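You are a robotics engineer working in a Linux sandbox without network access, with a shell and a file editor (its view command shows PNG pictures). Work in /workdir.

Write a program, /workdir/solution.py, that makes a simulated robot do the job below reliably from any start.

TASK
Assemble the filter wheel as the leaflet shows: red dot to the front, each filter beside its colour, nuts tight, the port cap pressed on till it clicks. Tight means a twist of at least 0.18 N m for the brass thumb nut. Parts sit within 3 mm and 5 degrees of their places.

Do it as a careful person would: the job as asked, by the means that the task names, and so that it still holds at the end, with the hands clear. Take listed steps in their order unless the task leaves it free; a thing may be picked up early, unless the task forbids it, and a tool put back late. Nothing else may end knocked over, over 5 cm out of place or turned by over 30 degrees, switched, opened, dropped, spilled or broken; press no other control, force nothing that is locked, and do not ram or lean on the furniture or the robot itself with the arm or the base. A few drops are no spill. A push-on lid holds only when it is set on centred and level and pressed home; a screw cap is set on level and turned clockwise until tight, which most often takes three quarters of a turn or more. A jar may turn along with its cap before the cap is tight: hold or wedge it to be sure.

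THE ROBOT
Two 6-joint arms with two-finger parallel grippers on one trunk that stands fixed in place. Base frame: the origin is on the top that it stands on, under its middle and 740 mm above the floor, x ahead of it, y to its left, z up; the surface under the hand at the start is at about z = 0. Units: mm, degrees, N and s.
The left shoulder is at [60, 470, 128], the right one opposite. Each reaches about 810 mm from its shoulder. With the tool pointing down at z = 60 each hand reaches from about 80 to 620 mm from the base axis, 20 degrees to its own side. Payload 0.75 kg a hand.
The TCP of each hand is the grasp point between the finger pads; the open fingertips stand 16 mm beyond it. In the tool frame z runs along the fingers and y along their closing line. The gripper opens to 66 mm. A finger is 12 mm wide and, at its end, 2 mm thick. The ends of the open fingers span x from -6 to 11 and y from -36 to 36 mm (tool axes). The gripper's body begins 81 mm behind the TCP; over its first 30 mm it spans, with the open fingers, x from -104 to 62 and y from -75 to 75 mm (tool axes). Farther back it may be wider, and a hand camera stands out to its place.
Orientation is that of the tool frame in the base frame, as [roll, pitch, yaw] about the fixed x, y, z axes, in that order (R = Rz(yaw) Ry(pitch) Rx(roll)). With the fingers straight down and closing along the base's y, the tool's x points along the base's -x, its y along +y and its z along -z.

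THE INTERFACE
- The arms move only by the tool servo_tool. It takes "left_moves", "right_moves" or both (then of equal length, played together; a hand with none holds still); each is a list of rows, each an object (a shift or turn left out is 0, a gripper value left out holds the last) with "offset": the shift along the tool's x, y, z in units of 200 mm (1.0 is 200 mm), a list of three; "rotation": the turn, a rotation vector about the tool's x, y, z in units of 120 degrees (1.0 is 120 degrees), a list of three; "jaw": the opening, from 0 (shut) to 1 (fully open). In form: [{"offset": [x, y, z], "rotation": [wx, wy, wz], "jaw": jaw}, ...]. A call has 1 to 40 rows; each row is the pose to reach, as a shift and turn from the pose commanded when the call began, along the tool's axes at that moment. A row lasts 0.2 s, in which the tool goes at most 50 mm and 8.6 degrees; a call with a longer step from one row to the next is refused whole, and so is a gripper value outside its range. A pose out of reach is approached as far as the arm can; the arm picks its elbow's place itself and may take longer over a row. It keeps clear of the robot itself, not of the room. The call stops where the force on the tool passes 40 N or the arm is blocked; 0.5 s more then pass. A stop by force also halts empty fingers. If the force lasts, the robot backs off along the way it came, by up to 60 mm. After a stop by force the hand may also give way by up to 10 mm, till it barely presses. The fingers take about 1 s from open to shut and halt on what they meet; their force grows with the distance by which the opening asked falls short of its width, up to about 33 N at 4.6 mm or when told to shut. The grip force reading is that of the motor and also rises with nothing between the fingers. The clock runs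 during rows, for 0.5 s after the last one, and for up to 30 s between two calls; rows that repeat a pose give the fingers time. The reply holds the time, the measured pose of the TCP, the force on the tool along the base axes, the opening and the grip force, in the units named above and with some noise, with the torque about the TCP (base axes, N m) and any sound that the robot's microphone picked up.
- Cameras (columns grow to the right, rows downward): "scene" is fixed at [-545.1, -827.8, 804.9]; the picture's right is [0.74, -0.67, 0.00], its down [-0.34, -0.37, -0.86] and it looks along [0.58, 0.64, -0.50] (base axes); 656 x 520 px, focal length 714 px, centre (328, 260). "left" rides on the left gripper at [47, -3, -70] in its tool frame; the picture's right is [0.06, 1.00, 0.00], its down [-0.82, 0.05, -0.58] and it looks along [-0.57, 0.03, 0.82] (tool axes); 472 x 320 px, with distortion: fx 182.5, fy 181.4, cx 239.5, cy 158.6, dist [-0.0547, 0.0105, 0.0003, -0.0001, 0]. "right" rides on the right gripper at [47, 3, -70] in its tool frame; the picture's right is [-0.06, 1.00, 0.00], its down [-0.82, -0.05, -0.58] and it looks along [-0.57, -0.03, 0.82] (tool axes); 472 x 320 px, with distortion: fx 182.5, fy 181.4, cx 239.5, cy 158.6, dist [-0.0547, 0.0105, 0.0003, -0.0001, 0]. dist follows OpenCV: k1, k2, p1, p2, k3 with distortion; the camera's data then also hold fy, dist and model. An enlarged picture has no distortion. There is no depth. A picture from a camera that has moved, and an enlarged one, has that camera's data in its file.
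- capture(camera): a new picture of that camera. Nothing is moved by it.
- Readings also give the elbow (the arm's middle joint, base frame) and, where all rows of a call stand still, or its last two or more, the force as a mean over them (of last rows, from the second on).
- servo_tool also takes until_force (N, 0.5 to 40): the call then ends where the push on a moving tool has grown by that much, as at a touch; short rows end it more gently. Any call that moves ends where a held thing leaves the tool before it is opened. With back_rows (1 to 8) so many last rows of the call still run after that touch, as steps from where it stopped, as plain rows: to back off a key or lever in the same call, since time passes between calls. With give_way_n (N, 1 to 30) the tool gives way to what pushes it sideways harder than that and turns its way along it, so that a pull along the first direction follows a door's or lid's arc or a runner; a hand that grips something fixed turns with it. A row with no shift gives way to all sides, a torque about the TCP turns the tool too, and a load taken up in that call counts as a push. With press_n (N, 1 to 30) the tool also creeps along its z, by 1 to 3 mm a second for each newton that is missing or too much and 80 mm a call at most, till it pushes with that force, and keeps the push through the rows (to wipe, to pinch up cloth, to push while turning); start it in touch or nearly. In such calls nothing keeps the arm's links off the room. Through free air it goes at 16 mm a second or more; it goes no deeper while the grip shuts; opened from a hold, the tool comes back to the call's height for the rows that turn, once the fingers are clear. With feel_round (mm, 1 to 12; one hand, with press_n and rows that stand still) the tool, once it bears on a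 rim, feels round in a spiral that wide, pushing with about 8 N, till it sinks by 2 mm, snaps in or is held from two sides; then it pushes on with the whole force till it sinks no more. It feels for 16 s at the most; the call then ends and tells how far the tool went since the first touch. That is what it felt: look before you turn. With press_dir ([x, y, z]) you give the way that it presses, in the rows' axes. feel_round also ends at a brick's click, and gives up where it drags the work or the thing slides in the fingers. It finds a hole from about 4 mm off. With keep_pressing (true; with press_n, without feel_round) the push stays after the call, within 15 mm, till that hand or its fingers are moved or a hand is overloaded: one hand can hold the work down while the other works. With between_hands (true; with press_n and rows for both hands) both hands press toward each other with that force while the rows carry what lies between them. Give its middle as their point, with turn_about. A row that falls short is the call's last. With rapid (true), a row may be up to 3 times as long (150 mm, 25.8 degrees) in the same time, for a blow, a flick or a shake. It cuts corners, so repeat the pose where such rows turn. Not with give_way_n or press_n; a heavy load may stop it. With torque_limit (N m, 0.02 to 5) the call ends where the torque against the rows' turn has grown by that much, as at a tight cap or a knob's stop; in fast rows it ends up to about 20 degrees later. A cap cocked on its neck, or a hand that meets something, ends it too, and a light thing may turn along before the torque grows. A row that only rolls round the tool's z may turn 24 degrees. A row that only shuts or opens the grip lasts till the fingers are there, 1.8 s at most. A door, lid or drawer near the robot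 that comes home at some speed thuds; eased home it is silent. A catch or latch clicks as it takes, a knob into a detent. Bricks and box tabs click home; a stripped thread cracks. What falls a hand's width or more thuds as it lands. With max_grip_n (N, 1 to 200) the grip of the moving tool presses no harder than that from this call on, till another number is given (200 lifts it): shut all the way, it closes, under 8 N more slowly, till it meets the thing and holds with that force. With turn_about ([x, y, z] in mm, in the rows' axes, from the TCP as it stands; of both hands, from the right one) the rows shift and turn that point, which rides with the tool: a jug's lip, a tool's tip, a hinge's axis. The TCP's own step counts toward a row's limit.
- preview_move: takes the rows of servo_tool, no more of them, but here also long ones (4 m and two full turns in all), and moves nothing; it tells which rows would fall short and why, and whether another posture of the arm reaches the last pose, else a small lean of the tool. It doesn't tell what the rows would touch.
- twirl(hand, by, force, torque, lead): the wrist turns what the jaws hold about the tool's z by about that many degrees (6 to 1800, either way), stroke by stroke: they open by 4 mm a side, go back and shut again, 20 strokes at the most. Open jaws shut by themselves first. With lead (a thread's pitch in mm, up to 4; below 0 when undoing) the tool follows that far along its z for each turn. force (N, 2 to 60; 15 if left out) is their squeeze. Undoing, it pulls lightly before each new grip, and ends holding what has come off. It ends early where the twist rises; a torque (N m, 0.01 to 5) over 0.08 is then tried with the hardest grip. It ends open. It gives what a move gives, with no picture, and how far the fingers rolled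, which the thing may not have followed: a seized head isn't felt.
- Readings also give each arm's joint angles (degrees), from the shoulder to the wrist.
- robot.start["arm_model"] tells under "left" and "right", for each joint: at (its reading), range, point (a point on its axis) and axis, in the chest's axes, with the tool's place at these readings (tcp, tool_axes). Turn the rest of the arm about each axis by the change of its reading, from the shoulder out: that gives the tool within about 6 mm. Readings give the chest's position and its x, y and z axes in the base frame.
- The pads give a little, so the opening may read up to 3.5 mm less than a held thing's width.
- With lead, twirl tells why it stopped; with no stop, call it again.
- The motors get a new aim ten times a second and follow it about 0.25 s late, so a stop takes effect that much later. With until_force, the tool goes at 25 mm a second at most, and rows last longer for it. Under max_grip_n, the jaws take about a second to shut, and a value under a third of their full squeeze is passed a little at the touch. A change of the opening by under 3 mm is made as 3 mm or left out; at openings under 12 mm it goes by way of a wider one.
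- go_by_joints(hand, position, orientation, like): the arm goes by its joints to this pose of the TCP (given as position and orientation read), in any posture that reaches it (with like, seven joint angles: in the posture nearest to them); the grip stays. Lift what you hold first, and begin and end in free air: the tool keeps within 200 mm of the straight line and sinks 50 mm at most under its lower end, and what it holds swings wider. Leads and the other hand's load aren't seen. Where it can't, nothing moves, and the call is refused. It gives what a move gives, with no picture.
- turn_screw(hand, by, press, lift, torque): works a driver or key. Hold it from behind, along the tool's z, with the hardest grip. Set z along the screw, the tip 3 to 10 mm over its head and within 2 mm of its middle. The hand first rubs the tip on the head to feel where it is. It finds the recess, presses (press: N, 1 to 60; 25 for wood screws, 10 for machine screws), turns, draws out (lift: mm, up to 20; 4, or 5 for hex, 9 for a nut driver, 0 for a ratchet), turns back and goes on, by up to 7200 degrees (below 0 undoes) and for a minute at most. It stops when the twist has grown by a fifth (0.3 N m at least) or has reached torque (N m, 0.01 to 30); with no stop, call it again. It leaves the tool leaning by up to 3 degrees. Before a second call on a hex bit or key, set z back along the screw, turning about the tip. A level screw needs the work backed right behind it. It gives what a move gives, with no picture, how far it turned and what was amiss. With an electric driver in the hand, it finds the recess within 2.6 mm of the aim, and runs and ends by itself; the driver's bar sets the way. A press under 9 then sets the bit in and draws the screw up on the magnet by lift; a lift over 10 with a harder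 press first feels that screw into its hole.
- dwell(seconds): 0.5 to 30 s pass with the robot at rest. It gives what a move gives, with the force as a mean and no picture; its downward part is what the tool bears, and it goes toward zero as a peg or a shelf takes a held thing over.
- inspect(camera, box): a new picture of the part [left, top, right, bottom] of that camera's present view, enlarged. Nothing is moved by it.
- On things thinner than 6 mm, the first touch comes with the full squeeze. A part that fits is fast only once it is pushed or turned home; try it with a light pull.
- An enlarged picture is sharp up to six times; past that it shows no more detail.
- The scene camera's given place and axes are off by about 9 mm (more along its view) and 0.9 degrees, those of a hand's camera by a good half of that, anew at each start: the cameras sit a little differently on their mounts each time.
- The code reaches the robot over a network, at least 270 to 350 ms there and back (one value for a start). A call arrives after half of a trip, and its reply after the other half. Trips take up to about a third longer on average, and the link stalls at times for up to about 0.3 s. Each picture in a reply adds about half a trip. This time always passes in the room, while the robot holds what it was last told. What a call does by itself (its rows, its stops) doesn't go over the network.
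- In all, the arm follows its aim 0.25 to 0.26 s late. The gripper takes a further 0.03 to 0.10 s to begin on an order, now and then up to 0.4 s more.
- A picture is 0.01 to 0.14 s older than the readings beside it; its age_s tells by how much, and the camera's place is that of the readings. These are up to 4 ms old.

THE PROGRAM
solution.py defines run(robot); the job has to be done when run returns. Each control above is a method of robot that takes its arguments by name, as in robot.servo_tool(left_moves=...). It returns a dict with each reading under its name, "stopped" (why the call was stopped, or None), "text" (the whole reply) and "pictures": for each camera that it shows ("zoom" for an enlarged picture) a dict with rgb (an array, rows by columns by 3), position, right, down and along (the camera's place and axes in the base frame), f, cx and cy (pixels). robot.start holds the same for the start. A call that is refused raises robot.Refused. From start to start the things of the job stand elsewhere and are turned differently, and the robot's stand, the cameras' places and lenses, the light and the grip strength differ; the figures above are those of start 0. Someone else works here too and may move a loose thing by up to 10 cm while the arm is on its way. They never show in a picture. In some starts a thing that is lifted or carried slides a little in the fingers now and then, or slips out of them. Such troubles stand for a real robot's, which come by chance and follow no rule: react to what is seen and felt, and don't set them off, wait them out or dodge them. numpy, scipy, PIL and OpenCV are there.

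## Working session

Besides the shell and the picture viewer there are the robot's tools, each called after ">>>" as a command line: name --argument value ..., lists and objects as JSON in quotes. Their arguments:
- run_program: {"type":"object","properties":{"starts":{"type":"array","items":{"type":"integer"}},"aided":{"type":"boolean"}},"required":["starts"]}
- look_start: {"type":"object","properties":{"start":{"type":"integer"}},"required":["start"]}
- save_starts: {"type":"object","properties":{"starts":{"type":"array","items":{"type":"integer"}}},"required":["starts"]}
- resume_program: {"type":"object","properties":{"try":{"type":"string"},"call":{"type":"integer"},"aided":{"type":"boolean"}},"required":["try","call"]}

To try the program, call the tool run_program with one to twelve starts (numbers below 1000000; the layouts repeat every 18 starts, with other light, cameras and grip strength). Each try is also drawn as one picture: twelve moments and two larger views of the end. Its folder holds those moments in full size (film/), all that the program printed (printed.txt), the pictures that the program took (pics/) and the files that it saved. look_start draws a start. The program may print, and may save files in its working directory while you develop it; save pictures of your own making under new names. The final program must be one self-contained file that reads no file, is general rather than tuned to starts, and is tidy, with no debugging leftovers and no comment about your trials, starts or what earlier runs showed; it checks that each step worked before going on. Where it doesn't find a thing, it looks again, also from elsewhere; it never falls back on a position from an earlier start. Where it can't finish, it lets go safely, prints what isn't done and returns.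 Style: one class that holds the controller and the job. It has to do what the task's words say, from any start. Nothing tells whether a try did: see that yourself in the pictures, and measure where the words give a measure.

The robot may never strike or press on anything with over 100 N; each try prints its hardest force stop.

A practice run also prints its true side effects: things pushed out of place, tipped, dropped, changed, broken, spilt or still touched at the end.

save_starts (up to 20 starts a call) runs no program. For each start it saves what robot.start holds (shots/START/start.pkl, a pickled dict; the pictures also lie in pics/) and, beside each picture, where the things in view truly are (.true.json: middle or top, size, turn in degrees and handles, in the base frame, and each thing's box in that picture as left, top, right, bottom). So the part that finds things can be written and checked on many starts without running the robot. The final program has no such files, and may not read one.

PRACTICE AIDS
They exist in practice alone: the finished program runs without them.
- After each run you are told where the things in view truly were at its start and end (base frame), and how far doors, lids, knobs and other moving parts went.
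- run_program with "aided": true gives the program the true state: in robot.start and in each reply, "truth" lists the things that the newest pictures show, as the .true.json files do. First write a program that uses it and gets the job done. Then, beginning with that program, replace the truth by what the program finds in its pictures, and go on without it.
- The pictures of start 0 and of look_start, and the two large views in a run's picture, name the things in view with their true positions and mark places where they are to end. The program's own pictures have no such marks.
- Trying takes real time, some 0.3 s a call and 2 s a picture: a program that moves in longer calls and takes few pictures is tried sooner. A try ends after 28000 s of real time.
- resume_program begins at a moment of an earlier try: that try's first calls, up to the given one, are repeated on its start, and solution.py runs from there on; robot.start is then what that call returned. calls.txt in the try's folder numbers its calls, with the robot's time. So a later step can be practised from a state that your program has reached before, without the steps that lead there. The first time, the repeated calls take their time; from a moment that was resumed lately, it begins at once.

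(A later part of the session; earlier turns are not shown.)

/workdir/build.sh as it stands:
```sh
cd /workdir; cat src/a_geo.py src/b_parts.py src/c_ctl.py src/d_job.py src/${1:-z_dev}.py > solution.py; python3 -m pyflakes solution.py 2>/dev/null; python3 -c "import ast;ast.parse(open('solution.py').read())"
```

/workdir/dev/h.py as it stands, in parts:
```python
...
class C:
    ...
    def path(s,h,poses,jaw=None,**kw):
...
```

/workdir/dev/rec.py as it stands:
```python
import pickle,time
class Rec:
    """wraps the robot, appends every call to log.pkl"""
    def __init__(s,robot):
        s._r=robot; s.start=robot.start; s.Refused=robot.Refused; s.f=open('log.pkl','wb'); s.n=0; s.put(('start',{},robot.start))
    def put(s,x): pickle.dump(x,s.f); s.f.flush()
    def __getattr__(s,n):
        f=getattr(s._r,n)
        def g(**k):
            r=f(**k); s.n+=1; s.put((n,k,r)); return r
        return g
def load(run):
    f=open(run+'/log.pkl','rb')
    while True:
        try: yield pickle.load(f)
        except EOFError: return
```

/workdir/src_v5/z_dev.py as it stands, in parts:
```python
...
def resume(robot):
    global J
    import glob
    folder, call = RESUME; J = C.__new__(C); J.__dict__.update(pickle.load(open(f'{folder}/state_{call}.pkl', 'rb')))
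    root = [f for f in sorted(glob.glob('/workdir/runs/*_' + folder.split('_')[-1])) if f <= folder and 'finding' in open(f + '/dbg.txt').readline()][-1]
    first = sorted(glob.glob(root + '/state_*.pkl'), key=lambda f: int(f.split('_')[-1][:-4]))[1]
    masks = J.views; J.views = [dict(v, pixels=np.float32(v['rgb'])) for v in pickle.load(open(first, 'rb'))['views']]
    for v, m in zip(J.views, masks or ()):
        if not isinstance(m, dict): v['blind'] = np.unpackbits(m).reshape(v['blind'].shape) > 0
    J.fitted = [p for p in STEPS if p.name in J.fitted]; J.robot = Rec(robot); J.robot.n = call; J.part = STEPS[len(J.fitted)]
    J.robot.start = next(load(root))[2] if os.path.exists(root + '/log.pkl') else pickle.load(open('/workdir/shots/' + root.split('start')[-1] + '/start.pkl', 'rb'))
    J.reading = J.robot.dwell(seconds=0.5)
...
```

```bash
cd /workdir && sed -i "s/if f <= folder and 'finding' in/if f <= folder and os.path.exists(f + '\/dbg.txt') and 'finding' in/" src/z_nut.py src/z_dev.py && sh build.sh z_nut && grep -c "os.path.exists(f + '/dbg" solution.py
```

```text
1
```

>>> resume_program --try "046_start418" --call 735 --aided true

```text
start 418: the program ran to its end; ended at 1542 s after 195 calls; force stops 0; side effects: none; picture: runs/047_start418/film.png
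truly, at the start (base frame, mm): thrust bush middle [400.0, -164.0, 5.0], turned 132.0 degrees; pocket wheel middle [225.0, -92.0, 11.0], turned -43.0 degrees; red filter cell middle [442.0, -47.0, 8.0], turned 81.0 degrees; orange filter cell middle [339.0, -368.0, 8.0], turned 153.0 degrees; yellow filter cell middle [121.0, -221.0, 8.0], turned -130.0 degrees; green filter cell middle [355.0, -42.0, 8.0], turned 26.0 degrees; teal filter cell middle [369.0, -264.0, 8.0], turned 15.0 degrees; blue filter cell middle [201.0, -248.0, 8.0], turned -100.0 degrees; purple filter cell middle [169.0, 29.0, 8.0], turned 88.0 degrees; grey filter cell middle [371.0, 166.0, 8.0], turned 161.0 degrees; clear wheel cover middle [235.0, 269.0, 13.0], turned -93.0 degrees; brass thumb nut middle [425.0, 166.0, 7.0], turned -38.0 degrees; brass thumb nut middle [358.0, 293.0, 7.0], turned -61.0 degrees; brass thumb nut middle [454.0, 348.0, 7.0], turned -116.0 degrees; port cap middle [370.0, 360.0, 6.0], turned -59.0 degrees; filter wheel leaflet middle [599.0, 75.0, 133.0], turned -90.0 degrees
truly, at the end (base frame, mm): pocket wheel middle [305.0, 75.0, 47.0], turned -91.0 degrees; red filter cell middle [263.0, 75.0, 46.0], turned 46.0 degrees; orange filter cell middle [275.0, 46.0, 46.0], turned -79.0 degrees; yellow filter cell middle [304.0, 33.0, 46.0], turned -129.0 degrees; teal filter cell middle [347.0, 74.0, 46.0], turned -102.0 degrees; blue filter cell middle [335.0, 104.0, 46.0], turned -35.0 degrees; purple filter cell middle [305.0, 117.0, 46.0], turned 128.0 degrees; grey filter cell middle [276.0, 105.0, 46.0], turned 140.0 degrees; clear wheel cover middle [306.0, 76.0, 75.0], turned -90.0 degrees; brass thumb nut middle [425.0, 166.0, 7.0], turned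 -38.0 degrees; brass thumb nut middle [243.0, 137.0, 73.0], turned -44.0 degrees; brass thumb nut middle [454.0, 348.0, 7.0], turned -116.0 degrees; port cap middle [370.0, 360.0, 6.0], turned -59.0 degrees; screen clip middle [225.0, 420.0, 13.0], turned -90.0 degrees; beam splitter head middle [310.0, 425.0, 21.0], turned -90.0 degrees; mirror head middle [396.0, 425.0, 23.0], turned -90.0 degrees
start [-37.0] [{'name': 'brass thumb nut', 'centre': [425.0, 166.0, 7.0], 'size': [26.0, 26.0, 14.0], 'yaw': -38.0, 'tilt': 0, 'foot_top_z': [0.0, 14.0]}]
base [-0.6 -0.3 -0.8] [0.25, 0.24, 0.21, 0.24, 0.15, 0.14, 0.08, 0.09] 24.8 [-37.0]
base [ 0.7 -0.3 -0.4] [0.22, 0.29, 0.32, 0.33, 0.28, 0.16, 0.29, 0.32] 24.5 [-38.0]
deep [ 0.3  0.  -0.9] [0.19, 0.22, 0.24, 0.23, 0.18, 0.13, 0.11, 0.14] 24.8 [-39.0]
deep [-0.1 -0.1 -0.4] [0.16, 0.2, 0.25, 0.23, 0.2, 0.14, 0.11, 0.11] 25.0 [-40.0]
high [ 0.3 -0.1 -0.5] [0.19, 0.18, 0.28, 0.24, 0.25, 0.25, 0.18, 0.25] 24.5 [-41.0]
high [-0.3 -0.5  0.3] [0.12, 0.19, 0.24, 0.22, 0.18, 0.17, 0.13, 0.12] 24.8 [-41.0]
mid [-0.  -0.2 -0.7] [0.15, 0.16, 0.21, 0.23, 0.23, 0.14, 0.14, 0.14] 25.0 [-42.0]
mid [-0.4 -0.2 -0.6] [0.13, 0.17, 0.25, 0.22, 0.18, 0.18, 0.15, 0.11] 25.0 [-42.0]
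edge [ 0.1 -0.3 -0.1] [0.09, 0.14, 0.24, 0.24, 0.27, 0.26, 0.13, 0.24] 24.5 [-43.0]
edge [ 0.1  0.  -0.3] [0.18, 0.1, 0.21, 0.26, 0.28, 0.26, 0.12, 0.21] 24.5 [-43.0]
fast [ 0.5 -0.1  1. ] [0.17, 0.19, 0.2, 0.14] 23.8 [-44.0]
fast [-0.8  0.  -0.2] [0.13, 0.11, 0.17, 0.13] 24.8 [-44.0]
fingers rolled: 60.0 | strokes: 1 [-44.0]
12 cpu 2
```

```bash
cd /workdir && cp final_v6.py solution.py && cmp solution.py runs/045_start420/solution.py && echo "identical to the build of the last 12 tries"; python3 -m py_compile solution.py; python3 -m pyflakes solution.py 2>/dev/null; grep -n "^import\|^from\|^class\|^def run\|open(\|truth\|pickle\|dbg" solution.py; tail -45 solution.py
```

```text
identical to the build of the last 12 tries
10:from collections import namedtuple
11:from functools import partial
12:from itertools import product
13:from operator import itemgetter
15:import cv2
16:import numpy as np
17:from scipy.optimize import least_squares
18:from scipy.spatial.transform import Rotation
709:class FilterWheelJob:
1662:def run(robot):
                    self.back_off()
                    troubled = False
                if step():
                    return
            except (RuntimeError, self.robot.Refused) as trouble:
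                print(f"{name}: {trouble}")
                troubled = True
        raise LookupError(f"{name} does not succeed")

    def add(self, part):
        """Fit the part. One that is fitted already is looked at, and fitted anew if need be."""
        self.part, self.left_at = part, None
        if part in self.fitted:
            self.persist(self.revisit, f"checking the {part.name}", 3)
            self.fitted.remove(part)
        self.persist(self.install, f"fitting the {part.name}", 14)
        self.fitted.append(part)

    def assemble(self):
        """Do the steps in order. The cells are gone over twice, as one may jolt another out."""
        self.persist(self.prepare, "finding the base", 3)
        closing = STEPS.index(COVER)
        for part in STEPS[:closing] + CELLS + STEPS[closing:]:
            if part in (CELLS[0], COVER):
                self.persist(self.align_wheel, "turning the wheel", 12)
            if part is COVER:
                self.spare_cover = None
            self.add(part)

    def run(self):
        try:
            self.assemble()
            print("The filter wheel is assembled.")
        except LookupError as trouble:
            missing = ", ".join(part.name for part in STEPS if part not in self.fitted)
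            print(f"Stopping: {trouble}. Not done: {missing}.")
        for step in (self.back_off, *(partial(self.park, hand) for hand in HANDS)):
            try:
                step()
            except (RuntimeError, self.robot.Refused) as trouble:
                print(f"standing clear: {trouble}")


def run(robot):
    FilterWheelJob(robot).run()
```

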